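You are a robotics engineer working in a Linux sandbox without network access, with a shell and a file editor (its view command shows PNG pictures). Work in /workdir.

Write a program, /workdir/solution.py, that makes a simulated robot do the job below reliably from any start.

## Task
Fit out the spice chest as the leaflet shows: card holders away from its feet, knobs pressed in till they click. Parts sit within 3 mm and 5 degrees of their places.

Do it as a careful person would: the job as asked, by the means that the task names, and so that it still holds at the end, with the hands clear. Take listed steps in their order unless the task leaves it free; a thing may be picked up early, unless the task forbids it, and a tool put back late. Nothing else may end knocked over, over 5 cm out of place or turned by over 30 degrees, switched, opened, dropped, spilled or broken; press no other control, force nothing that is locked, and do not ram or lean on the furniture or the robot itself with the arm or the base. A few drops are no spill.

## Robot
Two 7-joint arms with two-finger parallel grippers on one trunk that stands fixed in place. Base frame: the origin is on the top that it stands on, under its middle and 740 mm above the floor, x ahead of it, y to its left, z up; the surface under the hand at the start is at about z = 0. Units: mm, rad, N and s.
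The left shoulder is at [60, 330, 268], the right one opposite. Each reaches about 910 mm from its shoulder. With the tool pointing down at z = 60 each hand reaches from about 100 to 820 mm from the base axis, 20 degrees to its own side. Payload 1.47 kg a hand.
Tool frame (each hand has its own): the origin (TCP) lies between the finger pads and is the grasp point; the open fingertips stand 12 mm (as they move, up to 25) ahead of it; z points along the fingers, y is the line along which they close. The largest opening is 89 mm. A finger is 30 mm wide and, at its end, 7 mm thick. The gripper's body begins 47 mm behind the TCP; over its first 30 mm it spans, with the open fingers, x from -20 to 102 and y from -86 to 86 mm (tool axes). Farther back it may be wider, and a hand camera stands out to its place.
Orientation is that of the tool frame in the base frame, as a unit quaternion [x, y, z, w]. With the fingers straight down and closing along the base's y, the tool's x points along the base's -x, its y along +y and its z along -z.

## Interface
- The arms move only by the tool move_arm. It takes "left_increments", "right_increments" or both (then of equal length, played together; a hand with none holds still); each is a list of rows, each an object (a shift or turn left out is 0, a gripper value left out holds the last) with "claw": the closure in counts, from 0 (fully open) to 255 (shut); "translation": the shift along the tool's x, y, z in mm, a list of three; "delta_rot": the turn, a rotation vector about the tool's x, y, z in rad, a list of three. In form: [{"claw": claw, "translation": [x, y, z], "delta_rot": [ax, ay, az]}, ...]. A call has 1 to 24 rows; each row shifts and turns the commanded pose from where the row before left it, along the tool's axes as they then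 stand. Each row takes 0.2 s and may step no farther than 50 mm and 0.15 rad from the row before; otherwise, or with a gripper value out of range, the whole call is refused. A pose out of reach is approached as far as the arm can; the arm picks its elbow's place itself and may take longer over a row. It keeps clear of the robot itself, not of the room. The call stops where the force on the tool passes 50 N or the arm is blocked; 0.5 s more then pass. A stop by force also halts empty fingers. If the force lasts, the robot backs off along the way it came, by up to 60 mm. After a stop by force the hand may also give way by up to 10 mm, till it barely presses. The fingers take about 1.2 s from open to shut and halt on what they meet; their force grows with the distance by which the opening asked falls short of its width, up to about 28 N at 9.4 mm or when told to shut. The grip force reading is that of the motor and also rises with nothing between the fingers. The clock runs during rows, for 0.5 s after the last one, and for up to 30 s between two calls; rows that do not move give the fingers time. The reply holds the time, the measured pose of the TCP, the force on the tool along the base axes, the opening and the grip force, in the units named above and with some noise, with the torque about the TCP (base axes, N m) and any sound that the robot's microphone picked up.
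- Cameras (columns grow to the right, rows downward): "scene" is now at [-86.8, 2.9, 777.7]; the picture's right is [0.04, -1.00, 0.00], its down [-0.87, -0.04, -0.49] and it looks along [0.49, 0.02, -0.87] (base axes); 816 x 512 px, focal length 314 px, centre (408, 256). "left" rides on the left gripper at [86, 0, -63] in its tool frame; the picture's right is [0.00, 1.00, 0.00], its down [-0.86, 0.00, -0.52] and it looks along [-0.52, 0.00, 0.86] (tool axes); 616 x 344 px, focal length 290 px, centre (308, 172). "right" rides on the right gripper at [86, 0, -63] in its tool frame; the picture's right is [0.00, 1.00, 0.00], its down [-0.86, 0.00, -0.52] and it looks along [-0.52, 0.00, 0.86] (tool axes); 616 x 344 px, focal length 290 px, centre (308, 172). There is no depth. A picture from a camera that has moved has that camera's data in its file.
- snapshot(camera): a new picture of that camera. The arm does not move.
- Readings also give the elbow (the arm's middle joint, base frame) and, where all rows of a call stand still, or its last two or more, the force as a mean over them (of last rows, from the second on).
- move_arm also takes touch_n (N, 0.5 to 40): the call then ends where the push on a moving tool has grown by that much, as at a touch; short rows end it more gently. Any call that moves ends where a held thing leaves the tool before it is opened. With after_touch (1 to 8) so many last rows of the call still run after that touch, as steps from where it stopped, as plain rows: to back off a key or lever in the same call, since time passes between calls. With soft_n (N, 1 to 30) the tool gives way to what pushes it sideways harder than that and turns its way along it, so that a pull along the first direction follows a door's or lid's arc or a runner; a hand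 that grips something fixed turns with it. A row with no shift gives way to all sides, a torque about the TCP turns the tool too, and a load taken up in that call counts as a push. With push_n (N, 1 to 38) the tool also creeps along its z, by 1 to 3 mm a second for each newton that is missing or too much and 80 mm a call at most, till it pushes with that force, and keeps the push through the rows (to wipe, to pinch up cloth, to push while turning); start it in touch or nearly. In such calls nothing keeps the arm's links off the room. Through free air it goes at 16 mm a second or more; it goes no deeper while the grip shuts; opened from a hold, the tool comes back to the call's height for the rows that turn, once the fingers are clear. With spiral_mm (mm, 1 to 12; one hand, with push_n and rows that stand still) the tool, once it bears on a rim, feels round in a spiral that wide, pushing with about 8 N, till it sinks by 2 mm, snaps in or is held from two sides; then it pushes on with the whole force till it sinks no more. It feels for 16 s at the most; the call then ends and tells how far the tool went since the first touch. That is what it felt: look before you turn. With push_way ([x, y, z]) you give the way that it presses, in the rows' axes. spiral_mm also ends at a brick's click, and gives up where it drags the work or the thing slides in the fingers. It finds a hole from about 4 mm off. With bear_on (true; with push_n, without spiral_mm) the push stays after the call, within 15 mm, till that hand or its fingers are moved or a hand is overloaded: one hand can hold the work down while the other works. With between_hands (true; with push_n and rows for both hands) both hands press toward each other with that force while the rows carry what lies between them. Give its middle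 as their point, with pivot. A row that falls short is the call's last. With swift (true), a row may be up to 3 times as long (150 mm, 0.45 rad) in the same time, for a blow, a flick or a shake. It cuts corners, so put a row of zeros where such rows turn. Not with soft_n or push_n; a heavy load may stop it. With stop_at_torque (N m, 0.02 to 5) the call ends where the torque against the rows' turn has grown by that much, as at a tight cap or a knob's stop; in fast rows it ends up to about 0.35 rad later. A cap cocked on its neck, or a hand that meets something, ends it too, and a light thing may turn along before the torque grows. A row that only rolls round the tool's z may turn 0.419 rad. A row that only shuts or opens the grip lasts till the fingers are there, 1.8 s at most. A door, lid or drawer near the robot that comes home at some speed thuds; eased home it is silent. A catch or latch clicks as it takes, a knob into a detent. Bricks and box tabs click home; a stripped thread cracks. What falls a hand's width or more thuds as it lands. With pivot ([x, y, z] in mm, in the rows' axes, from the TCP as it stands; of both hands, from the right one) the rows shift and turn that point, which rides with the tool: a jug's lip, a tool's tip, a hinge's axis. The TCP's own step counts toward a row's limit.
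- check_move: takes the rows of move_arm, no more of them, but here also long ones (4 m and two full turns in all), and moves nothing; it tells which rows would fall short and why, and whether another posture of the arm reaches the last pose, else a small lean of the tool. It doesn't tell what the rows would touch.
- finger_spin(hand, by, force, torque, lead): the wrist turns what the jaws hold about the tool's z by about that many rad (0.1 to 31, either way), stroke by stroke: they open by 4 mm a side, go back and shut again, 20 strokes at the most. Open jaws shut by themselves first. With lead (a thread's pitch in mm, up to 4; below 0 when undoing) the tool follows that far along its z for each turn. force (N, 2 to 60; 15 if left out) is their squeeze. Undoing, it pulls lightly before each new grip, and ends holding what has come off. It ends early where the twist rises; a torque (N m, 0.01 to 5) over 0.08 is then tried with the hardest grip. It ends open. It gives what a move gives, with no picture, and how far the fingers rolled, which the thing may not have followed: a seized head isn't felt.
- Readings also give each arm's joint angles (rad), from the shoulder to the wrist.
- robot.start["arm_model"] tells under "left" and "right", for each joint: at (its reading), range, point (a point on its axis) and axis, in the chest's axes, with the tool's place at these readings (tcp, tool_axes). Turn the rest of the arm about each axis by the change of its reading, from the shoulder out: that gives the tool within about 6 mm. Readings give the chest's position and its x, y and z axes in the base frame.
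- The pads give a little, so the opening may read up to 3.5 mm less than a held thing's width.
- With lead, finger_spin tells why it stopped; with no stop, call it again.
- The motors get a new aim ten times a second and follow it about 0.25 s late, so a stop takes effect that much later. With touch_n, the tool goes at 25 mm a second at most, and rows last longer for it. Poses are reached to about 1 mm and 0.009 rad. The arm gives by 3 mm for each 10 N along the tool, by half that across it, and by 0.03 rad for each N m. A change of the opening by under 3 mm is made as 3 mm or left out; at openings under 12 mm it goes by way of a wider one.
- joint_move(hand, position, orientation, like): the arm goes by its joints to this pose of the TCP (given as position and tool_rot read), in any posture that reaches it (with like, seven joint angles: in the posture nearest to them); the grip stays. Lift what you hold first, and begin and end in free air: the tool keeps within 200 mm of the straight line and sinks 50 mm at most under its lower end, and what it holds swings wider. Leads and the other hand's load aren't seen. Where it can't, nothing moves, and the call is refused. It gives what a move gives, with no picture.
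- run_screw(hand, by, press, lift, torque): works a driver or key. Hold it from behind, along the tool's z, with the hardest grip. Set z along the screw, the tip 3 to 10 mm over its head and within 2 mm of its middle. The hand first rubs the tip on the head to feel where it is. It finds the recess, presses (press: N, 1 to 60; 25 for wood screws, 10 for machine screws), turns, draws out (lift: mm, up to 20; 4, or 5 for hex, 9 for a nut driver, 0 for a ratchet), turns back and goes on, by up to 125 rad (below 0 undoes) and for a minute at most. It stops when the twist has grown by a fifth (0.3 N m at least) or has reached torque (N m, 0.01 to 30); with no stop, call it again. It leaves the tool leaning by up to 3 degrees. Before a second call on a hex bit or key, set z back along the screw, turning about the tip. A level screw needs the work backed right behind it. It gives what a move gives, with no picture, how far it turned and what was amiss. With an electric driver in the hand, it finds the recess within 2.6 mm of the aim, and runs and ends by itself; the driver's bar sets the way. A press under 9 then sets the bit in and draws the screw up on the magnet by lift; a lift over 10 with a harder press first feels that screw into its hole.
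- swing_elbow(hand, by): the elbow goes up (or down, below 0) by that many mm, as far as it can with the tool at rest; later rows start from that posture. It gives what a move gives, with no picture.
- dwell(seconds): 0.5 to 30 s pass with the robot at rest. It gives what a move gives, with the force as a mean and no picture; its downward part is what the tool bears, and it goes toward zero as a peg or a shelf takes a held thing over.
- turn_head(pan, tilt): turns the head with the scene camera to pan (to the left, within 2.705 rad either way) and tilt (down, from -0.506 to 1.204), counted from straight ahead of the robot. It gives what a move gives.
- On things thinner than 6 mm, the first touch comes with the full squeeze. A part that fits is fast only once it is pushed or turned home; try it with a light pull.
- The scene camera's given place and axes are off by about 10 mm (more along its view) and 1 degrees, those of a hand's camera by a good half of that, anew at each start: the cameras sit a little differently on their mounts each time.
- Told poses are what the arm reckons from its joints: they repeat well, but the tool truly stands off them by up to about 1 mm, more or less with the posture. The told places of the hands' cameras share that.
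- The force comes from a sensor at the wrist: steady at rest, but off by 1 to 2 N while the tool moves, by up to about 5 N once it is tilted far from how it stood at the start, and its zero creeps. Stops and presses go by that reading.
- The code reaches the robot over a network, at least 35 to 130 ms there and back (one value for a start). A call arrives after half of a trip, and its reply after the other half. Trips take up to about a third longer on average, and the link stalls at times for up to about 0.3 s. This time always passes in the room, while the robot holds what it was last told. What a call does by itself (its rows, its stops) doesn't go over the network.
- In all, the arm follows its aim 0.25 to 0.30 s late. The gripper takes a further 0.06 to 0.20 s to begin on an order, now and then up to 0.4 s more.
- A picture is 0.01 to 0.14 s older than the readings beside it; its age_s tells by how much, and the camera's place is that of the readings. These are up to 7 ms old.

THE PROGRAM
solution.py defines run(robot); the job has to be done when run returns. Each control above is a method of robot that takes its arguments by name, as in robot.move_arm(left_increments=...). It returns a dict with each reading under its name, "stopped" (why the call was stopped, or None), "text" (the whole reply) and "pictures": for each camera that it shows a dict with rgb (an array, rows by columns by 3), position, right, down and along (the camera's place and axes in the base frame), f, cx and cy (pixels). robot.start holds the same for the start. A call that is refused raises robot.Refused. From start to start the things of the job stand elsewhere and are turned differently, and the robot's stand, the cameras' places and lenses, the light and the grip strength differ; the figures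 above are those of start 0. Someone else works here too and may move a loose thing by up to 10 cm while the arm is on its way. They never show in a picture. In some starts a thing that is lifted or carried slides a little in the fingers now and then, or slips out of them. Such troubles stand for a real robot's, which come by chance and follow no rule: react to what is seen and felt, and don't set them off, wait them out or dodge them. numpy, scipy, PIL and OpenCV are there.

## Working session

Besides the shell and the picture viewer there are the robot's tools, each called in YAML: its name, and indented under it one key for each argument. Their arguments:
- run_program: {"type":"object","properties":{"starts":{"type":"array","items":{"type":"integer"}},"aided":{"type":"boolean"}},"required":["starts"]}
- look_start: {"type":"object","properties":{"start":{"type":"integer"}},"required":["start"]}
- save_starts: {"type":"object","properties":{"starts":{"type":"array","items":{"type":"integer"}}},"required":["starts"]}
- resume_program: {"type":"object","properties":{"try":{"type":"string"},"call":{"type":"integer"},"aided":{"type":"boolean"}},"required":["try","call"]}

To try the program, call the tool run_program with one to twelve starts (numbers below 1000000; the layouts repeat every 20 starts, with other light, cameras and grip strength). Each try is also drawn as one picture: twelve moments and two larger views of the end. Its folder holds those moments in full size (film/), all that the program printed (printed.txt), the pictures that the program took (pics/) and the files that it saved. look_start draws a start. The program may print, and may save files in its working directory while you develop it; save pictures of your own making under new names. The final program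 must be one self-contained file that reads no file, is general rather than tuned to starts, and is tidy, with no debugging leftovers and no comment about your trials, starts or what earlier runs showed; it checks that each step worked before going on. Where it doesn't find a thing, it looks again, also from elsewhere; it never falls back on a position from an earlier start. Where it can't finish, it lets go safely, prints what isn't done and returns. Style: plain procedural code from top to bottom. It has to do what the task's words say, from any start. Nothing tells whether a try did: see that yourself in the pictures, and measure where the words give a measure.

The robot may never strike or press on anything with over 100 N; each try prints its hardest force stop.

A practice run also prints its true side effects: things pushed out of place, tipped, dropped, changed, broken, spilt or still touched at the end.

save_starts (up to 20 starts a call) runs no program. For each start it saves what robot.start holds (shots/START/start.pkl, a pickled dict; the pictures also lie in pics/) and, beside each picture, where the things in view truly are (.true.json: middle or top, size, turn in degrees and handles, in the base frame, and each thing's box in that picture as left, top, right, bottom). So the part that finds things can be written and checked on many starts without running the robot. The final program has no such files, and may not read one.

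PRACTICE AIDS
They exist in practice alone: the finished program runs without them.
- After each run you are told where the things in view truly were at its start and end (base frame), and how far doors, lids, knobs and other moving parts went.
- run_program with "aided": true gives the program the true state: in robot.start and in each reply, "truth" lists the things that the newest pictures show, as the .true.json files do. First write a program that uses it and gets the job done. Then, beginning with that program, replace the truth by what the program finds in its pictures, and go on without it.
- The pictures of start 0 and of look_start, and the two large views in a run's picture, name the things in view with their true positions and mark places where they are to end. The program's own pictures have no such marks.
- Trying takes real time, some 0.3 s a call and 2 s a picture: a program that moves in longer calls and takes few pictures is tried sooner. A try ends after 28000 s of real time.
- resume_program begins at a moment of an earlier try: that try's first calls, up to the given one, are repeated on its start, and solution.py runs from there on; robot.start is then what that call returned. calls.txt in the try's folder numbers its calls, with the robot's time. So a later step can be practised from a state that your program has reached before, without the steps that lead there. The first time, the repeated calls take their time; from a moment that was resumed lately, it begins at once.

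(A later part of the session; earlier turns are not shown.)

```bash
cd /workdir; cat src/5_finding.py
```

```text
# ---------------------------------------------------------------- finding things

HEAD_VIEWS = ((0.0, 1.0), (0.5, 0.9), (-0.5, 0.9))
LOOSE = np.array([6, 6, 4, 0.02, 0.02, 0.05])   # how far a pose may give where the camera is in doubt
SURE = 0.62                                     # the least score of a true match


def view_of(point, distance, hands=HANDS, earlier=(), without=None, across=None, slope=60):
    """Takes a hand picture of a point from about this slope, from another side than the earlier pictures.

    If asked, it looks across a given direction. The other arm parks, unless it holds a part.
    """
    leans = [(0, 0), (20, 0), (-20, 0), (0, 20), (0, -20), (30, 0), (30, 25), (30, -25), (-40, 0), (0, 40), (0, -40), (-80, 0)]
    options = []
    for hand in hands:
        eye, busy = S["eye"][hand] @ twist(S["mount"][hand]), load_of(OTHER[hand])
        poses = np.array([turn("z", yaw) @ turn("y", pitch) @ turn("x", roll) @ DOWN
                          for yaw in range(0, 360, 30) for pitch, roll in leans])
        poses[:, :3, 3] = point - apply(poses @ eye, [[0, 0, distance]])[:, 0]
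        cameras, solids = poses @ eye, obstacles(hand, other=joints(OTHER[hand]) if busy else PARKED)
        q, cost = reach(hand, poses, solids)
        cost[clearance(carried(poses, hand_balls(opening(hand))), solids) < 25] = np.inf
        cost += (np.maximum(np.abs(np.degrees(np.arcsin(-cameras[:, 2, 2])) - slope) - 8, 0) / 10
                 + 0.15 * np.abs(q - joints(hand)).max(1) + 1.5 * (1 + poses[:, 2, 2]))
        for picture in earlier:
            cost += 4 * np.exp(-np.linalg.norm(rotation_vector(inv(picture["pose"]) @ cameras), axis=1) ** 2)
        if across is not None:
            cost += 4 * (unit(cameras[:, :2, 2]) @ across[:2]) ** 2
        around = point + 12 * np.array([[1, 0, 0], [-1, 0, 0], [0, 1, 0], [0, -1, 0]])
        screens = hiders({"robot": hand_solids(OTHER[hand]) if busy else []}, without)
        for k in np.argsort(cost)[:30]:
            hidden = 1 - unhidden(cameras[k, :3, 3], around, screens).mean()
            options.append((cost[k] + 4 * hidden, hand, q[k], poses[k]))
    for cost, hand, q, pose in sorted(options, key=lambda option: option[0])[:4]:
        if np.isfinite(cost):
            with contextlib.suppress(Trouble):
                if not load_of(OTHER[hand]):
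                    park(OTHER[hand])
                travel(hand, q, pose)
                return look(hand)
            log("   view failed") #D
    raise Trouble("no view of that place")


def head_view(pan, tilt):
    for hand in HANDS:
        park(hand)
    order("turn_head", pan=pan, tilt=tilt)
    return look("scene")


def near(places, point, distance):
    return [place for place in places if np.linalg.norm(place[:2] - point[:2]) < distance]


def find_fixture(picture, kind):
    """Looks for the chest, or for one of the things that stand round it. Gives score, share shown and pose."""
    solids = hiders(picture)
    chest = next((thing["pose"] for thing in of_kind("chest")), None)
    if kind == "chest":
        places = near(patches(picture, colour_of(picture, "dark"), 60, 130, solids), np.zeros(2), 750)[:3]
        guesses = [(turns(shift(*place[:2]), range(0, 180, 10)), 36) for place in places]
    elif kind == "leaflet":
        places = near(patches(picture, colour_of(picture, "white"), 130, 250, solids, 0.25), chest[:3, 3], 600)[:3]
        facing = [shift(*place[:2]) @ turn("z", np.degrees(np.arctan2(*(place - chest[:3, 3])[1::-1])) - 90) for place in places]
        guesses = [([pose @ shift(x, y) @ turn("x", 62) for pose in turns(middle, range(-36, 37, 3))], 66)
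                   for middle in facing for x in (-60, 60) for y in (-90, -210)]
    else:
        kind, height, size = ("full rack", 30, 120) if kind == "rack" else (kind, 18, 70)
        places = near(patches(picture, colour_of(picture, "wood"), height, size, solids), chest[:3, 3], 500)[:8]
        guesses = [(turns(shift(*place[:2]), heading(chest) + np.array([0, 90])), 0.45 * size) for place in places]
    matches = [match_near(picture, kind, poses, span, solids) for poses, span in guesses]
    return max(matches, key=lambda match: match[0], default=(0.0, 0.0, None))


def note_board(pictures):
    """The back board stands square to the chest behind the leaflet, where the bench's grey gives way to wood."""
    chest, leaflet = of_kind("chest")[0]["pose"], of_kind("leaflet")[0]["pose"]
    frame = turns(chest, [90 * round((heading(leaflet) - heading(chest)) / 90)])[0]
    ahead = apply(inv(frame), leaflet[:3, 3])[1] + np.arange(120, 400, 4)
    grid = apply(frame, np.dstack(np.meshgrid(np.arange(-700, 701, 20), ahead, [0])))
    rows, steps = range(6, len(ahead) - 20), 0
    for picture in pictures:
        at = pixels(picture, apply(inv(picture["pose"]), grid))
        shows = within(picture, at) & unhidden(picture["pose"][:3, 3], grid.reshape(-1, 3), hiders(picture)).reshape(at.shape[:2])
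        bench, wood = (sample(colour_of(picture, colour), at) * shows for colour in ("grey", "wood"))
        steps += np.array([(bench[k - 6:k].mean(0) * wood[k:k + 6].mean(0) * wood[k:k + 20].mean(0)).sum() for k in rows])
    log("board", steps.max(), ahead[rows[np.argmax(steps >= steps.max() - 1)]]) #D
    new_thing("back board", frame @ shift(y=ahead[rows[np.argmax(steps >= steps.max() - 1)]]))


def note_fixtures(pictures):
    """Takes the first clear match for each of the standing things, or else the best that any picture gives."""
    for kind in ("chest", "leaflet", "rack", "block"):
        if not of_kind(kind):
            best = (0.0, 0.0, None)
            for picture in pictures:
                if best[0] < SURE + 0.1:
                    best = max(best, find_fixture(picture, kind), key=lambda match: match[0])
                    log("fixture", kind, best[0], best[1], None if best[2] is None else (best[2][:3, 3], round(heading(best[2]), 1))) #D
            if best[0] < SURE - 0.15:
                raise Trouble(f"no {kind} is in sight")
            new_thing(kind, best[2])
    for y in RACK_SLOTS:
        new_thing("short divider", of_kind("rack")[0]["pose"] @ shift(0, y, RIM))
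    note_board(pictures)


def along_sight(picture, place, height):
    """The point at a height that shows where the place does."""
    eye = picture["pose"][:3, 3]
    return eye + (place - eye) * (eye[2] - height) / (eye[2] - place[2])


def floors(picture, place, height):
    """The heights of the tops on which a thing of this height may lie, on the line of sight to a place."""
    found = [0.0]
    for kind, top in (("chest", RIM), ("block", 18.0), ("rack", 6.0)):
        for thing in of_kind(kind):
            x, y, _ = apply(inv(thing["pose"]), along_sight(picture, place, top + height))
            left, right, front, back = SHAPES[kind][0][:4]
            inside = min(x - left, right - x, y - front, back - y)
            if inside > 14 * (kind == "chest"):
                found = [top] + found * bool(inside < 25 or kind == "chest")
    return found


def recognise(picture, kinds, place, span, solids, rests=slice(1)):
    """Matches for a part of these kinds at rest with its middle in line with a place: score, pose and kind of each."""
    found = []
    for kind in kinds:
        rounds = []
        for rest in [resting(kind, tipped) for tipped in RESTS[kind][rests]]:
            height, sector = apply(rest, MIDDLE[kind])[2], 90 if kind == "knob" else 180
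            for floor, first in itertools.product(floors(picture, place, height), range(0, 360, sector)):
                spot = shift(*along_sight(picture, place, floor + height)[:2], floor)
                rounds.append([spot @ turn("z", yaw) @ rest for yaw in range(first, first + sector, 12)])
        for block in of_kind("block") * (kind == "knob"):
            rounds += [[block["pose"] @ shift(*hole)] for hole in BLOCK_HOLES
                       if near([apply(block["pose"], hole)], along_sight(picture, place, 32), span + 6)]
        for poses in rounds:
            score, _, pose = match_near(picture, kind, poses, span if len(poses) > 1 else 4, solids)
            found.append((score - oddness(kind, pose), pose, kind))
    return found


def oddness(kind, pose):
    """A match must be clearly better to count for a part that lies in an unusual way."""
    if kind == "knob":
        return 0.08 * (pose[2, 2] < 0)
    return 0.03 * (pose[2, 2] < 1 - 1e-7) + 0.03 * (np.abs(pose[2, :3]).max() < 1 - 1e-7)


def likeliest(matches):
    return max(matches, key=lambda match: match[0], default=(0.0, None, None))


def on_bench(place):
    """Whether a part can be at this place: near enough to the work, and not where the robot stands."""
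    shoulders = [arm["shoulder"] for arm in S["arms"].values()]
    return (near([place], of_kind("chest")[0]["pose"][:3, 3], 680) and near(shoulders, place, 900)
            and not near(shoulders, place, 88) and clearance_of(place, obstacles("left")[1:2]) > 5)


def note_parts(picture, kinds, rests=slice(1)):
    """Adds the knobs or the upright drawers that the picture shows and that are not known yet."""
    solids = hiders(picture)
    if kinds == DRAWERS:
        span, places = 14, [place - 33 * UP for place in patches(picture, colour_of(picture, "red"), 70, 45, solids, 0.35)]
    else:
        span, places = 6, list(patches(picture, colour_of(picture, "brown"), 10, 18, solids, 0.35))
        places += [apply(block["pose"], hole) + KNOB_HEAD * UP for block in of_kind("block") for hole in BLOCK_HOLES]
        if rests.stop is None:
            places += near(patches(picture, colour_of(picture, "brown"), RIM + 10, 18, solids), of_kind("chest")[0]["pose"][:3, 3], 110)
    for place in list(filter(on_bench, places))[:30]:
        solids = hiders(picture)
        if unhidden(picture["pose"][:3, 3], place[None], solids)[0] and not near(S["blanks"], place, 2.5 * span):
            score, pose, kind = likeliest(recognise(picture, kinds, place, span, solids, rests))
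            if score > 0.55: log("   part?", kind, score, place, pose[:3, 3], pose[2, :3]) #D
            if score > SURE:
                new_thing(kind, pose)["score"] = score


def clearance_of(point, solids):
    return clearance(np.r_[point, 0][None, None], solids, 200)[0]


def note_clutter(picture):
    """Takes whatever else is big and stands near the work for an obstacle."""
    forget(*of_kind("clutter"))
    for place in near(patches(picture, colour_of(picture, "other"), 0, 80, hiders(picture), 0.3), of_kind("chest")[0]["pose"][:3, 3], 800):
        new_thing("clutter", shift(*along_sight(picture, place, 45)[:2]))


def locate_chest(picture, pose):
    """Where the chest seems to be in one picture: the share of its edges that were found, and its pose."""
    solids = hiders(picture, of_kind("chest")[0])
    best = (0.0, pose)
    for height in (0, 4, -4, 8, -8, 12, -12, 17, -17, 22, -22, 27, -27):
        if best[0] < 0.8:
            guesses = [shift(x, y, height) @ pose for x in (-52, 0, 52) for y in (-52, 0, 52)]
            guess = match_near(picture, "chest", guesses, 28, solids)[2]
            best = max(best, refine(picture, "chest", guess, solids, LOOSE)[::-1], key=lambda match: match[0])
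    return best


def correct_camera(camera, pictures, poses, free):
    """Finds how a camera really sits on its mount, from the chest, which seemed to be at the poses, and the fingers.

    The unknowns are the mount, the chest's pose and, for each picture, the arm's small error. Gives the share
    of the edges that then lie in place.
    """
    chest, count = of_kind("chest")[0], len(pictures)
    give = np.r_[np.array([5, 5, 8, 0.012, 0.012, 0.012]) * (1 if camera in HANDS else 1.8), free,
                 np.tile([0.2, 0.2, 0.2, 0.0006, 0.0006, 0.0006], count)]
    corners = list(itertools.product((-98, 98), (-65, 71), (0, RIM)))

    def seen(k, x):
        return inv(pictures[k]["told"] @ twist(x[:6] + x[12 + 6 * k:18 + 6 * k])) @ nudged(chest["pose"], x[6:12])

    def misses(x):
        return np.concatenate([x] + [(pixels(picture, apply(seen(k, x * give), corners))
                                      - pixels(picture, apply(inv(picture["pose"]) @ poses[k], corners))).ravel() * 2
                                     for k, picture in enumerate(pictures)])

    rough = least_squares(misses, np.zeros(len(give)), loss="soft_l1", max_nfev=30).x * give
    views = [(picture, "chest", hiders(picture, chest), lambda x, k=k: seen(k, rough + x)) for k, picture in enumerate(pictures)]
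    if camera in HANDS:
        views += [(picture, "fingers", [], lambda x: inv(S["eye"][camera] @ twist((rough + x)[:6]))) for picture in pictures]
    x, share = fit(views, give, (4, 3, 2.5, 2, 1.5))
    log("camera", camera, (rough + x)[:6] * [1, 1, 1, 100, 100, 100], "chest", (rough + x)[6:12] * [1, 1, 1, 57, 57, 57], "share", share) #D
    S["mount"][camera], chest["pose"] = (rough + x)[:6], nudged(chest["pose"], (rough + x)[6:12])
    return share


def calibrate(hand, first):
    """Looks at the chest from several sides, till the pictures agree. The first hand also tells at which end its feet are."""
    chest, pictures, matches = of_kind("chest")[0], [], []
    ways = [chest["pose"], chest["pose"] @ shift(y=6) @ turn("z", 180)][:1 + first]
    for distance in (280, 240, 240, 240, 280, 320, 260, 300):
        pictures.append(view_of(apply(ways[0], [0, 0, 60]), distance, [hand], pictures, chest))
        found = [locate_chest(pictures[-1], pose) for pose in ways]
        log("   chest view", hand, np.array([f[0] for f in found]), np.array([f[1][2, 3] for f in found])) #D
        if max(share for share, _ in found) > 0.7:
            matches.append((pictures[-1], found))
        if len(matches) >= (4 if len(pictures) < 7 else 2):
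            way = np.argmax(np.sum([[share for share, _ in found] for _, found in matches], 0))
            chest["pose"] = ways[way]
            if correct_camera(hand, [picture for picture, _ in matches], [found[way][1] for _, found in matches],
                              PLANAR if first else PLANAR / 25) > 0.7:
                return
    raise Trouble(f"the {hand} hand's camera does not show the chest")


def read_rack():
    """Tells which divider stands in each slot of the rack, and which way round."""
    rack, pictures = of_kind("rack")[0], []
    ways = (("long divider", 0), ("short divider", 0), ("short divider", 180))
    dividers = of_kind(*DIVIDERS)
    votes, fits = np.zeros((len(dividers), 3)), [(0.0, thing["pose"]) for thing in dividers]
    while len(pictures) < 2 or (len(pictures) < 4 and np.diff(np.sort(votes))[:, 1].min() < 0.08):
        pictures.append(view_of(apply(rack["pose"], [0, 0, 40]), 250, HANDS, pictures, rack, rack["pose"][:3, 0]))
        for k, thing in enumerate(dividers):
            solids = hiders(pictures[-1], thing)
            found = [match_near(pictures[-1], kind, turns(thing["pose"], [angle]), 16, solids) + (angle,) for kind, angle in ways]
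            score, _, pose, angle = max(found, key=lambda match: match[0])
            thing["pose"] = pose @ turn("z", -angle)
            fits[k] = max(fits[k], (score, thing["pose"]), key=lambda match: match[0])
            votes[k] += [scores(pictures[-1], kind, thing["pose"] @ turn("z", angle), solids)[0][0] for kind, angle in ways]
    log("rack", votes.ravel() / len(pictures)) #D
    for thing, vote, (score, pose) in zip(dividers, votes, fits):
        kind, angle = ways[vote.argmax()]
        thing.update(kind=kind, pose=pose @ turn("z", angle), sure=True)
        S["slots"] += turns(pose, (0, 180))
        if score < SURE:
            forget(thing)


def survey():
    """Finds the chest and all round it, and learns how the cameras sit."""
    pictures = [head_view(pan, tilt) for pan, tilt in HEAD_VIEWS]
    note_fixtures(pictures)
    chest = of_kind("chest")[0]
    for k, hand in enumerate(sorted(HANDS, key=lambda hand: apart(chest["pose"], shift(*S["arms"][hand]["shoulder"]))[0])):
        calibrate(hand, k == 0)
    pictures[0] = head_view(*HEAD_VIEWS[0])
    correct_camera("scene", pictures[:1], [locate_chest(pictures[0], chest["pose"])[1]], PLANAR / 100)
    for picture in pictures:
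        picture["pose"] = picture["told"] @ twist(S["mount"]["scene"])
    THINGS[:] = [chest]
    note_fixtures(pictures)


def missing(kind):
    """How many parts like this one are not accounted for."""
    return sum(COUNTS[one] for one in family(kind)) - sum(thing["done"] or thing["score"] > 0.72 for thing in of_kind(*family(kind)))


def glance(kind):
    """Brings the list of the loose parts up to date from a picture of the whole bench."""
    S["bench"] = picture = head_view(*HEAD_VIEWS[0])
    for thing in loose(*DRAWERS, "knob"):
        solids = hiders(picture, thing)
        score, shown, _ = match_near(picture, thing["kind"], [thing["pose"]], 4, solids)
        if score < SURE - 0.05 and shown > 0.7:
            log("   gone", thing["kind"], score, shown, thing["pose"][:3, 3]) #D
            forget(thing)
    if missing(DRAWERS[0]) > 0:
        note_parts(picture, DRAWERS)
    if kind == "knob" and missing(kind) > 0:
        note_parts(picture, (kind,))
    note_clutter(picture)


def note_neighbours(picture, thing):
    """Corrects the places of the things round a part from a close picture of it."""
    for other in of_kind("block") + loose(*DRAWERS, "knob"):
        if other is not thing and near([other["pose"][:3, 3]], middle_of(thing), 140):
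            score, shown, pose = match_near(picture, other["kind"], [other["pose"]], 8, hiders(picture, other))
            if score > 0.75 and shown > 0.7:
                other["pose"] = pose


def inspect(thing):
    """Takes a close look at a loose part, in doubt from several sides, and corrects what is known of it."""
    kinds, place, knob = family(thing["kind"]), middle_of(thing), thing["kind"] == "knob"
    pictures, screens, found, best = [], [], [], likeliest([])

    def rated(matches):
        """Scores for how well each match agrees with all the pictures that show it."""
        return [(np.average([search(picture, kind, [pose], 3, solids)[0] for picture, solids in zip(pictures, screens)],
                            weights=[0.05 + scores(picture, kind, pose, solids)[1][0] for picture, solids in zip(pictures, screens)])
                 - oddness(kind, pose), pose, kind) for _, pose, kind in matches]

    for distance in (150, 150, 180, 220) if knob else (210, 250, 250, 300):
        try:
            pictures.append(view_of(place, distance, HANDS, pictures, thing, slope=68))
        except Trouble:
            continue
        note_neighbours(pictures[-1], thing)
        screens.append(hiders(pictures[-1], thing))
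        found += recognise(pictures[-1], kinds, place, 20, screens[-1], slice(None if knob else 1))
        found = rated(sorted(found, key=lambda match: -match[0])[:8])
        if not knob and len(pictures) > 1 and likeliest(found)[0] < 0.78:
            found += rated([(0, pose, kind) for kind in kinds for pose in tumbled(pictures, screens, kind, place)])
            _, pose, kind = likeliest(found)
            found += rated(recognise(pictures[-1], [kind], apply(pose, MIDDLE[kind]), 6, screens[-1], slice(None)))
        best = likeliest(found)
        log("inspect", thing["kind"], "->", best[2], best[0], best[1][:3, 3], best[1][2, :3], round(heading(best[1]))) #D
        rival = likeliest([match for match in found if abs(match[1][2, 2] - best[1][2, 2]) > 0.5])[0]
        if best[0] > (max(0.8, rival + 0.12), 0.76, 0)[len(pictures) - 1] or (best[0] < SURE - 0.06 and (knob or len(pictures) > 1)):
            break
    if best[0] > SURE + 0.04:
        thing.update(score=best[0], pose=best[1], kind=best[2], sure=True)
        forget(*[one for one in of_kind("clutter") if near([one["pose"][:3, 3]], middle_of(thing), 60)])
    else:
        S["blanks"].append(place)
        S["doubts"].append(best)
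        forget(thing)
    return thing["sure"]


def follow_up(picture, kind, places):
    """Looks closely for a missing part at places where a picture shows something that nothing known accounts for."""
    size = 10 if kind == "knob" else 30
    for place in places:
        place = along_sight(picture, place, floors(picture, place, size)[0] + size)
        if missing(kind) > 0 and on_bench(place) and not near(S["blanks"], place, 2 * size):
            thing = new_thing(kind, shift(*place) @ inv(shift(*MIDDLE[kind])))
            thing["score"] = 0.0
            if inspect(thing):
                return


def trace(thing):
    """Looks for a part that has fallen: where the bench looks different now, and where it was taken from."""
    kind, before = thing["kind"], S["bench"]
    glance(kind)
    picture = S["bench"]
    change = ramp(np.abs(np.log((picture["rgb"] + 10) / (before["rgb"] + 10))).max(2), 0.1, 0.25)
    change *= 1 - colour_of(picture, "grey")
    solids = picture["robot"] + [one for other in loose(*COUNTS) for one in solids_of(other["kind"], other["pose"])]
    places = list(patches(picture, change, 0, 18 if kind == "knob" else 60, solids, 0.3))
    log("   changes", places) #D
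    follow_up(picture, kind, places[:3] + [apply(thing["home"], MIDDLE[kind])] * (kind != "knob"))


def searching_views(around):
    """Pictures of the bench, first with the head, then with the hands, beginning where the head cannot see."""
    chest = of_kind("chest")[0]["pose"][:3, 3]
    spots = np.array(list(itertools.product(range(0, 950, 25), range(-600, 601, 25), [10.0])))
    room = clearance(np.c_[spots, np.zeros(len(spots))][:, None], obstacles("left")[1:])
    spots = spots[(room > 12) & (np.linalg.norm(spots - chest, axis=1) < 600)]
    for board in of_kind("back board"):
        spots = spots[apply(inv(board["pose"]), spots)[:, 1] < 0]

    def shown(picture):
        return (within(picture, pixels(picture, apply(inv(picture["pose"]), spots)), 25)
                & unhidden(picture["pose"][:3, 3], spots, hiders(picture), 8.0))

    picture, S["blanks"] = head_view(*HEAD_VIEWS[0]), []
    spots = spots[np.argsort(np.linalg.norm(spots - around, axis=1) + 250 * shown(picture))]
    yield picture
    for _ in range(16):
        if len(spots):
            try:
                picture = view_of(spots[0], 280, slope=70)
            except Trouble:
                spots = spots[np.linalg.norm(spots - spots[0], axis=1) > 80]
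                continue
            far = np.linalg.norm(spots - picture["pose"][:3, 3], axis=1) > 450
            spots = spots[(far | ~shown(picture)) & (np.linalg.norm(spots - spots[0], axis=1) > 30)]
            yield picture


def find(kind):
    """A loose part of this kind, seen from close by. Searches the bench if none is known.

    If that fails, gives the best of the doubtful matches, for the fingers to try, or else None.
    """
    around = S.get("last seen", of_kind("chest")[0]["pose"][:3, 3])
    views, S["doubts"] = searching_views(around), []
    while True:
        for thing in sorted(loose(*family(kind)), key=lambda thing: (thing["kind"] != kind, thing["fails"], -thing["score"])):
            if (thing["sure"] or inspect(thing)) and thing["kind"] == kind:
                return thing
        picture = next(views, None)
        if picture is None:
            score, pose, _ = likeliest([doubt for doubt in S["doubts"] if doubt[2] == kind])
            log("doubtful", kind, score) #D
            return new_thing(kind, pose) if score > SURE - 0.04 else None
        if kind not in DIVIDERS:
            note_parts(picture, family(kind), slice(None if kind == "knob" else 1))
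        if kind != "knob" and not loose(kind):
            places = patches(picture, colour_of(picture, "other"), 0, 60, hiders(picture), 0.45)
            follow_up(picture, kind, sorted(places, key=lambda place: np.linalg.norm(place - around))[:2])
```

```bash
cd /workdir; cat src/1_base.py src/2_world.py
```

```text
"""Fits out the spice chest: long divider, short dividers, deep drawers, shallow drawers, knobs.

Poses are 4 x 4 matrices in mm. Every part is measured by fitting its model to pictures: where it
lies, again in the fingers, and once more in its place.
"""
import contextlib
import functools
import itertools

import cv2
import numpy as np
from scipy.optimize import least_squares
from scipy.sparse.csgraph import dijkstra
from scipy.spatial.transform import Rotation

HANDS = ("left", "right")
OTHER = {"left": "right", "right": "left"}
PARKED = np.array([0.0, -0.8, 0.0, 1.5, 0.0, 2.1, 0.0])
OPEN = 88.7
UP = np.array([0.0, 0.0, 1.0])


class Trouble(Exception):
    """A step did not work out."""


# ---------------------------------------------------------------- poses

def shift(x=0.0, y=0.0, z=0.0):
    T = np.eye(4)
    T[:3, 3] = x, y, z
    return T


def twist(step):
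    """The pose for three shifts and a rotation vector."""
    T = shift(*step[:3])
    T[:3, :3] = Rotation.from_rotvec(step[3:]).as_matrix()
    return T


def turn(axis, degrees):
    T = np.eye(4)
    i, j = {"x": (1, 2), "y": (2, 0), "z": (0, 1)}[axis]
    T[i, i] = T[j, j] = np.cos(np.radians(degrees))
    T[j, i] = np.sin(np.radians(degrees))
    T[i, j] = -T[j, i]
    return T


def inv(T):
    return np.linalg.inv(T)


def apply(T, points):
    return np.asarray(points, float) @ np.swapaxes(T[..., :3, :3], -1, -2) + (
        T[:3, 3] if T.ndim == 2 else T[..., None, :3, 3])


def unit(v):
    v = np.asarray(v, float)
    return v / np.maximum(np.linalg.norm(v, axis=-1, keepdims=True), 1e-9)


def rotation_vector(T):
    return Rotation.from_matrix(T[..., :3, :3]).as_rotvec()


def heading(T):
    return np.degrees(np.arctan2(T[1, 0], T[0, 0]))


def apart(A, B):
    """The distance in mm and the angle in degrees between two poses."""
    return np.linalg.norm(A[:3, 3] - B[:3, 3]), np.degrees(np.linalg.norm(rotation_vector(inv(A) @ B)))


def frame_of(origin, axes):
    T = shift(*origin)
    T[:3, :3] = Rotation.from_matrix(np.transpose(axes)).as_matrix()
    return T


def frame_along(origin, z):
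    """A pose at origin whose z axis is z."""
    x = unit(np.cross(np.eye(3)[np.argmin(np.abs(z))], z))
    return frame_of(origin, [x, np.cross(unit(z), x), unit(z)])


def raised(T, height):
    return shift(z=height) @ T


def backed(tools, distance):
    """Tool poses drawn back upward, as steeply as they can without the fingers moving sideways."""
    tools = np.array(tools)
    tools[..., :3, 3] += distance * unit(UP - tools[..., :3, 1] * tools[..., 2:3, 1])
    return tools


DOWN = turn("x", 180)


# ---------------------------------------------------------------- the arms

def arm_chain(model, trunk):
    """The fixed transforms between an arm's joints, from the robot's own description."""
    frames = [trunk @ frame_along(p, a) for p, a in zip(model["point"], model["axis"])]
    frames.append(trunk @ frame_of(model["tcp"], model["tool_axes"]))
    links = [frames[0]] + [inv(a) @ b for a, b in zip(frames, frames[1:])]
    return {"links": links, "at": np.array(model["at"]), "range": np.array(model["range"]),
            "side": np.sign(frames[0][2, 2]), "shoulder": frames[1][:3, 3]}


def forward(arm, q):
    """Tool poses, joint points and joint axes for rows of joint angles."""
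    q = np.reshape(q, (-1, 7)) - arm["at"]
    T = np.tile(arm["links"][0], (len(q), 1, 1))
    points, axes = np.empty((2, len(q), 7, 3))
    for i in range(7):
        points[:, i], axes[:, i] = T[:, :3, 3], T[:, :3, 2]
        c, s = np.cos(q[:, i, None]), np.sin(q[:, i, None])
        T[:, :, 0], T[:, :, 1] = c * T[:, :, 0] + s * T[:, :, 1], c * T[:, :, 1] - s * T[:, :, 0]
        T = T @ arm["links"][i + 1]
    return T, points, axes


def inverse(arm, goals, seeds, swivel=1.0, steps=30):
    """Joint angles near the seeds that reach the goals, and which of them do so clear of the limits."""
    q = np.array(seeds, float)
    low, high = arm["range"][:, 0] + 0.1, arm["range"][:, 1] - 0.1
    low[3] = 0.62
    ease = np.array([1, 1, swivel, 1, 1, 1, 1.0])
    todo = np.arange(len(q))
    for _ in range(steps):
        T, points, axes = forward(arm, q[todo])
        error = np.hstack([(goals[todo, :3, 3] - T[:, :3, 3]) / 300,
                           rotation_vector(goals[todo, :3, :3] @ T[:, :3, :3].transpose(0, 2, 1))])
        off = np.abs(error).max(1) > 5e-4
        todo = todo[off]
        if not len(todo):
            break
        J = np.concatenate([np.cross(axes[off], T[off, None, :3, 3] - points[off]) / 300, axes[off]], 2) * ease[:, None]
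        step = ease * (J @ np.linalg.solve(J.transpose(0, 2, 1) @ J + 1e-3 * np.eye(6), error[off, :, None]))[..., 0]
        q[todo] += step * np.minimum(1, 0.5 / np.abs(step[:, :6]).max(1, keepdims=True).clip(1e-9))
        q[:, :6] = np.clip(q[:, :6], low[:6], high[:6])
    good = np.ones(len(q), bool)
    good[todo] = False
    if swivel < 1:
        q[:, 6] = (q[:, 6] + np.pi) % (2 * np.pi) - np.pi
    return q, good & (q[:, 6] > low[6]) & (q[:, 6] < high[6])


def postures(arm, goals, swivel):
    """Elbow-up postures for the goals, with the upper arm rolled by about swivel."""
    wrist = goals[:, :3, 3] - 240 * goals[:, :3, 2] - arm["shoulder"]
    seeds = np.tile([0.0, 0.2, swivel, 1.8, 0.0, 1.3, 0.0], (len(goals), 1))
    seeds[:, 0] = arm["side"] * np.arctan2(wrist[:, 1], wrist[:, 0]) - 0.8 * swivel
    T = forward(arm, seeds)[0]
    local = T[:, :3, :3].transpose(0, 2, 1) @ goals[:, :3, :3]
    seeds[:, 6] = arm["side"] * np.arctan2(local[:, 1, 0] - local[:, 0, 1], local[:, 0, 0] + local[:, 1, 1])
    return inverse(arm, goals, seeds, swivel=0.05)


# Balls that cover an arm: joint point, (axis, distance along it) twice, radius.
ARM_BALLS = [(1, 1, 0, 2, 0, 50), (1, 1, 40, 2, 0, 50), (1, 1, 78, 2, 0, 52), (1, 1, 78, 2, 50, 52),
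             (1, 1, 78, 2, 100, 52), (1, 1, 40, 2, 105, 50), (1, 1, 0, 2, 120, 48), (1, 1, 0, 2, 170, 47),
             (1, 1, 0, 2, 215, 47), (1, 1, 20, 2, 260, 50), (3, 3, 25, 2, 0, 47), (3, 3, -25, 2, 0, 45),
             (3, 3, -72, 2, 0, 45), (4, 3, -72, 4, -300, 45), (4, 3, -30, 4, -270, 47), (4, 3, 0, 4, -255, 45),
             (4, 3, 0, 4, -210, 44), (4, 3, 0, 4, -165, 44), (4, 5, -35, 4, -115, 40), (4, 5, -62, 4, -60, 38),
             (5, 5, -55, 6, 0, 42), (5, 5, -5, 6, 0, 46), (6, 5, 0, 6, -105, 48), (6, 5, 0, 6, -55, 46),
             (6, 5, 0, 6, -5, 44)]


def arm_balls(arm, q):
    """Tool poses and the balls (x, y, z, radius) round the arm's links."""
    T, points, axes = forward(arm, q)
    axes = axes * arm["side"]
    balls = np.empty((len(T), len(ARM_BALLS), 4))
    for k, (joint, a, along_a, b, along_b, radius) in enumerate(ARM_BALLS):
        balls[:, k, :3] = points[:, joint] + along_a * axes[:, a] + along_b * axes[:, b]
        balls[:, k, 3] = radius
    return T, balls


def tip_reach(width):
    """How far the fingertips stand ahead of the TCP: they swing on 55 mm links."""
    return np.sqrt(55.0 ** 2 - (width / 2 - 8.9) ** 2) - 30.0


def hand_balls(width):
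    """The balls round the gripper at an opening, in tool axes."""
    tip, half = tip_reach(width), width / 2
    balls = []
    for s in (-1, 1):
        balls += [(x, s * (half + 3.5), tip - z, 3.5) for x in (-12.5, -6, 0, 6, 12.5) for z in (3.5, 10)]
        balls += [(x, s * (half + 6.5), tip - z, 7) for x in (-10, 0, 10) for z in (19, 29, 39)]
        balls += [(x, s * (half + 10), tip - 50, 11) for x in (-8, 8)]
        balls += [(0, s * (half + 24), tip - 62, 13), (0, s * (half + 35), tip - 76, 14)]
        balls += [(x, s * y, -57, 13) for x in (-16, 16) for y in (14, 40)]
        balls += [(0, s * 22, z, 37) for z in (-85, -120)]
    balls += [(-46, 0, -95, 22), (-46, 0, -115, 22), (0, 0, -150, 42), (94, 0, -79, 22), (72, 0, -96, 12),
              (52, 0, -110, 12)]
    return np.array(balls, float)


def carried(T, balls):
    """Balls given in tool axes, at tool poses T."""
    radii = np.broadcast_to(balls[:, 3:], (len(T), len(balls), 1))
    return np.concatenate([apply(T, balls[:, :3]), radii], 2)


def own_gap(arm, q, balls):
    """The gap between balls that ride on the tool and the same arm's column, shoulder and upper arm."""
    gap, folded = np.full(len(q), 60.0), q[:, 3] > 1.9
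    if folded.any():
        T, links = arm_balls(arm, q[folded])
        column = links[:, :1] - [(0, 0, depth, 0) for depth in (45, 90, 135)]
        one, other = carried(T, balls)[:, :, None], np.hstack([column, links[:, :10]])[:, None]
        gap[folded] = (np.linalg.norm(one[..., :3] - other[..., :3], axis=3) - one[..., 3] - other[..., 3]).min((1, 2))
    return gap


# ---------------------------------------------------------------- the things

RIM = 80.0
HEIGHT = 74.0
COLUMNS = (-60.0, 0.0, 60.0)
ROWS = {"deep drawer": -23.0, "shallow drawer": 37.0}
DEPTHS = {"deep drawer": 61.0, "shallow drawer": 45.0}
HOLE = -4.0   # where a drawer's knob goes, from the middle of its front toward the card holder
DIVIDERS = ("long divider", "short divider")
DRAWERS = tuple(ROWS)
# The knob's outline from its tip to its crown: height above the shoulder it seats on, and radius.
KNOB = np.array([(-8, 0), (-8, 2.3), (-6.2, 3.8), (0, 3.8), (0, 7), (1.7, 7), (3.8, 5), (6.8, 5), (9.8, 9.5),
                 (18.3, 9.5), (21, 5.5), (22, 0)], float)
KNOB_HEAD = 14.0
RACK_SLOTS = (-65.0, 0.0, 65.0)
BLOCK_HOLES = [(x, y, 18.0) for x in (-42, 0, 42) for y in (-21, 21)]


def drawer_boxes(depth):
    y = depth / 2
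    return [(-26.5, 26.5, -y, y, -10, 0, "red"), (-26.25, 26.25, 0.25 - y, y - 2.5, -HEIGHT, -10, "wood")]


def chest_boxes():
    boxes = [(-98, 98, -65, 71, 0, 6), (-98, 98, -65, -57.5, 0, RIM), (-98, 98, 63.5, 71, 0, RIM),
             (-98, -90.5, -65, 71, 0, RIM), (90.5, 98, -65, 71, 0, RIM)]
    for x0, x1 in ((-91, -33.5), (-26.5, 26.5), (33.5, 91)):
        boxes += [(x0, x1, -58, -54, 0, RIM), (x0, x1, 60, 64, 0, RIM)]
    for y0, y1 in ((-58, 7.5), (14.5, 64)):
        boxes += [(-91, -87, y0, y1, 0, RIM), (87, 91, y0, y1, 0, RIM)]
    boxes.append((-104, 104, 70.9, 79, 0, 83))
    return [box + ("dark",) for box in boxes]


# Each thing as boxes (x from, to, y from, to, z from, to, colour). The origin of a divider or a drawer is the
# middle of its top. The chest's y runs away from its feet, a drawer's y toward its card holder.
SHAPES = {
    "chest": chest_boxes(),
    "long divider": [(-90, 90, -2.8, 2.8, -HEIGHT, -37, "wood")] + [
        (x0, x1, -2.8, 2.8, -38, 0, "wood") for x0, x1 in ((-90, -33.4), (-26.6, 26.6), (33.4, 90))],
    "short divider": [(-60, 60, -2.8, 2.8, -37, 0, "wood")] + [
        (x0, x1, -2.8, 2.8, -HEIGHT, -36, "wood") for x0, x1 in ((-60, 4.6), (11.4, 60))],
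    "deep drawer": drawer_boxes(DEPTHS["deep drawer"]),
    "shallow drawer": drawer_boxes(DEPTHS["shallow drawer"]),
    "knob": [(-7.5, 7.5, -7.5, 7.5, 0, 21, "brown"), (-3, 3, -3, 3, -7, 0, "brown")],
    "rack": [(-99, 99, -85, 85, 0, 6, "wood")],
    "full rack": [(-99, 99, -85, 85, 0, 6, "wood")] + [(-60, 60, y - 3, y + 3, 5, RIM, "wood") for y in RACK_SLOTS],
    "block": [(-65, 65, -42, 42, 0, 18, "wood")],
    "leaflet": [(-210, 210, 0, 297, -3, 0, "white")],
    "back board": [(-730, 730, 0, 18, 0, 405, "wood")],
    "clutter": [(-55, 55, -55, 55, 0, 100, "other")],
}
BORES = {"block": [(*hole, 4.5) for hole in BLOCK_HOLES], **{kind: [(0, HOLE, 0, 4.1)] for kind in DRAWERS}}
# What else belongs to a thing: the chest's feet and cleats, the rack's posts, the leaflet's prop.
BULK = {
    "chest": [(-83, -58, -79, -65, 0, 78), (58, 83, -79, -65, 0, 78),
              (-116, -98, -42, 42, 0, 22), (98, 116, -42, 42, 0, 22), (-42, 42, -83, -65, 0, 22), (-42, 42, 79, 97, 0, 22)],
    "rack": [(x - 12, x + 12, y + s - 5, y + s + 5, 0, 26) for x in (-43, 43) for y in RACK_SLOTS for s in (-9, 9)],
    "leaflet": [(-222, 222, 0, 310, -170, 0)],
    "back board": [(-2000, 2000, -12, 18, 0, 430)],
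}

COUNTS = {"long divider": 1, "short divider": 2, "deep drawer": 3, "shallow drawer": 3, "knob": 6}
MIDDLE = {kind: (0, 0, KNOB_HEAD if kind == "knob" else -HEIGHT / 2) for kind in COUNTS}
# The ways in which a part may lie, the handiest first.
RESTS = {kind: [np.eye(4), turn("x", 90), turn("x", -90), turn("y", 90), turn("y", -90), turn("x", 180)] for kind in COUNTS}
RESTS["knob"] = [turn("y", 76), turn("y", 180)]

S = {}        # the robot, its latest readings, its arms and what is known about its cameras
THINGS = []   # each with its kind and pose; a held one also with its hand and its pose in that hand


def new_thing(kind, pose):
    THINGS.append({"kind": kind, "pose": pose, "home": pose, "hand": None, "score": 1.0, "sure": False, "fails": 0,
                   "tried": [], "fell": False, "done": False})
    return THINGS[-1]


def forget(*things):
    THINGS[:] = [thing for thing in THINGS if not any(thing is one for one in things)]


def of_kind(*kinds):
    return [thing for thing in THINGS if thing["kind"] in kinds]


def loose(*kinds):
    return [thing for thing in of_kind(*kinds) if not thing["done"]]


def family(kind):
    """The kinds that look alike."""
    return DRAWERS if kind in DRAWERS else (kind,)


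def middle_of(thing):
    return apply(thing["pose"], MIDDLE[thing["kind"]])


def lowest(kind, pose):
    """The height of a part's lowest point."""
    if kind == "knob":
        return (pose[2, 3] + KNOB[:, 0] * pose[2, 2] - KNOB[:, 1] * np.hypot(*pose[2, :2])).min()
    return min(apply(pose, list(itertools.product(box[0:2], box[2:4], box[4:6])))[:, 2].min() for box in SHAPES[kind])


def resting(kind, tipped):
    """The pose of a part that lies so tipped on the bench, with its middle over the origin."""
    pose = tipped @ inv(shift(*MIDDLE[kind]))
    return raised(pose, -lowest(kind, pose))


def solid(pose, box, radius=0.0):
    """A box with rounded edges: the way into its axes, half its size, and the radius."""
    low, high = np.array(box[0:6:2], float), np.array(box[1:6:2], float)
    return inv(pose @ shift(*(low + high) / 2)), (high - low) / 2, radius


def solids_of(kind, pose):
    return [solid(pose, box) for box in SHAPES[kind] + BULK.get(kind, [])]


def robot_balls(hand, q):
    """A few balls round an arm and its hand."""
    T, balls = arm_balls(S["arms"][hand], q)
    gripper = np.array([(0, -45, -15, 35), (0, 45, -15, 35), (0, 0, -85, 70), (0, 0, -150, 45), (90, 0, -80, 30.0)])
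    return np.vstack([balls[0], carried(T, gripper)[0]])


def obstacles(hand, without=None, other=PARKED):
    """All that this hand's arm must not touch, the bench first, with the other arm in the given posture."""
    solids = [solid(np.eye(4), (-3000, 3000, -3000, 3000, -500, 0)), solid(np.eye(4), (-150, 25, -15, 15, 0, 800), 20)]
    solids += [solid(shift(*arm["shoulder"][:2]), (0, 0, 0, 0, 0, 110), 68) for arm in S["arms"].values()]
    for thing in THINGS:
        if thing is not without and thing["hand"] != hand:
            solids += solids_of(thing["kind"], thing["pose"])
    return solids + [solid(shift(*ball[:3]), (0,) * 6, ball[3] + 15) for ball in robot_balls(OTHER[hand], other)]


def clearance(balls, solids, enough=60.0):
    """For each row of balls, the smallest gap to the solids, up to enough."""
    gap = np.full(len(balls), float(enough))
    middle = balls[..., :3].mean(1)
    extent = (np.linalg.norm(balls[..., :3] - middle[:, None], axis=2) + balls[..., 3]).max(1)
    for into, half, radius in solids:
        rough = np.linalg.norm(np.maximum(np.abs(apply(into, middle)) - half, 0), axis=1) - radius - extent
        near = np.flatnonzero(rough < gap)
        if len(near):
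            outside = np.maximum(np.abs(apply(into, balls[near, :, :3])) - half, 0)
            gap[near] = np.minimum(gap[near], (np.linalg.norm(outside, axis=2) - radius - balls[near, :, 3]).min(1))
    return gap


def part_balls(kind, pose):
    """Small balls spread through a part."""
    balls = []
    for box in SHAPES[kind]:
        steps = [np.linspace(a + 2.9, b - 2.9, int((b - a) / 22) + 2) for a, b in zip(box[0:6:2], box[1:6:2])]
        balls += itertools.product(*steps, [2.9])
    return carried(pose[None], np.array(balls))[0]
```

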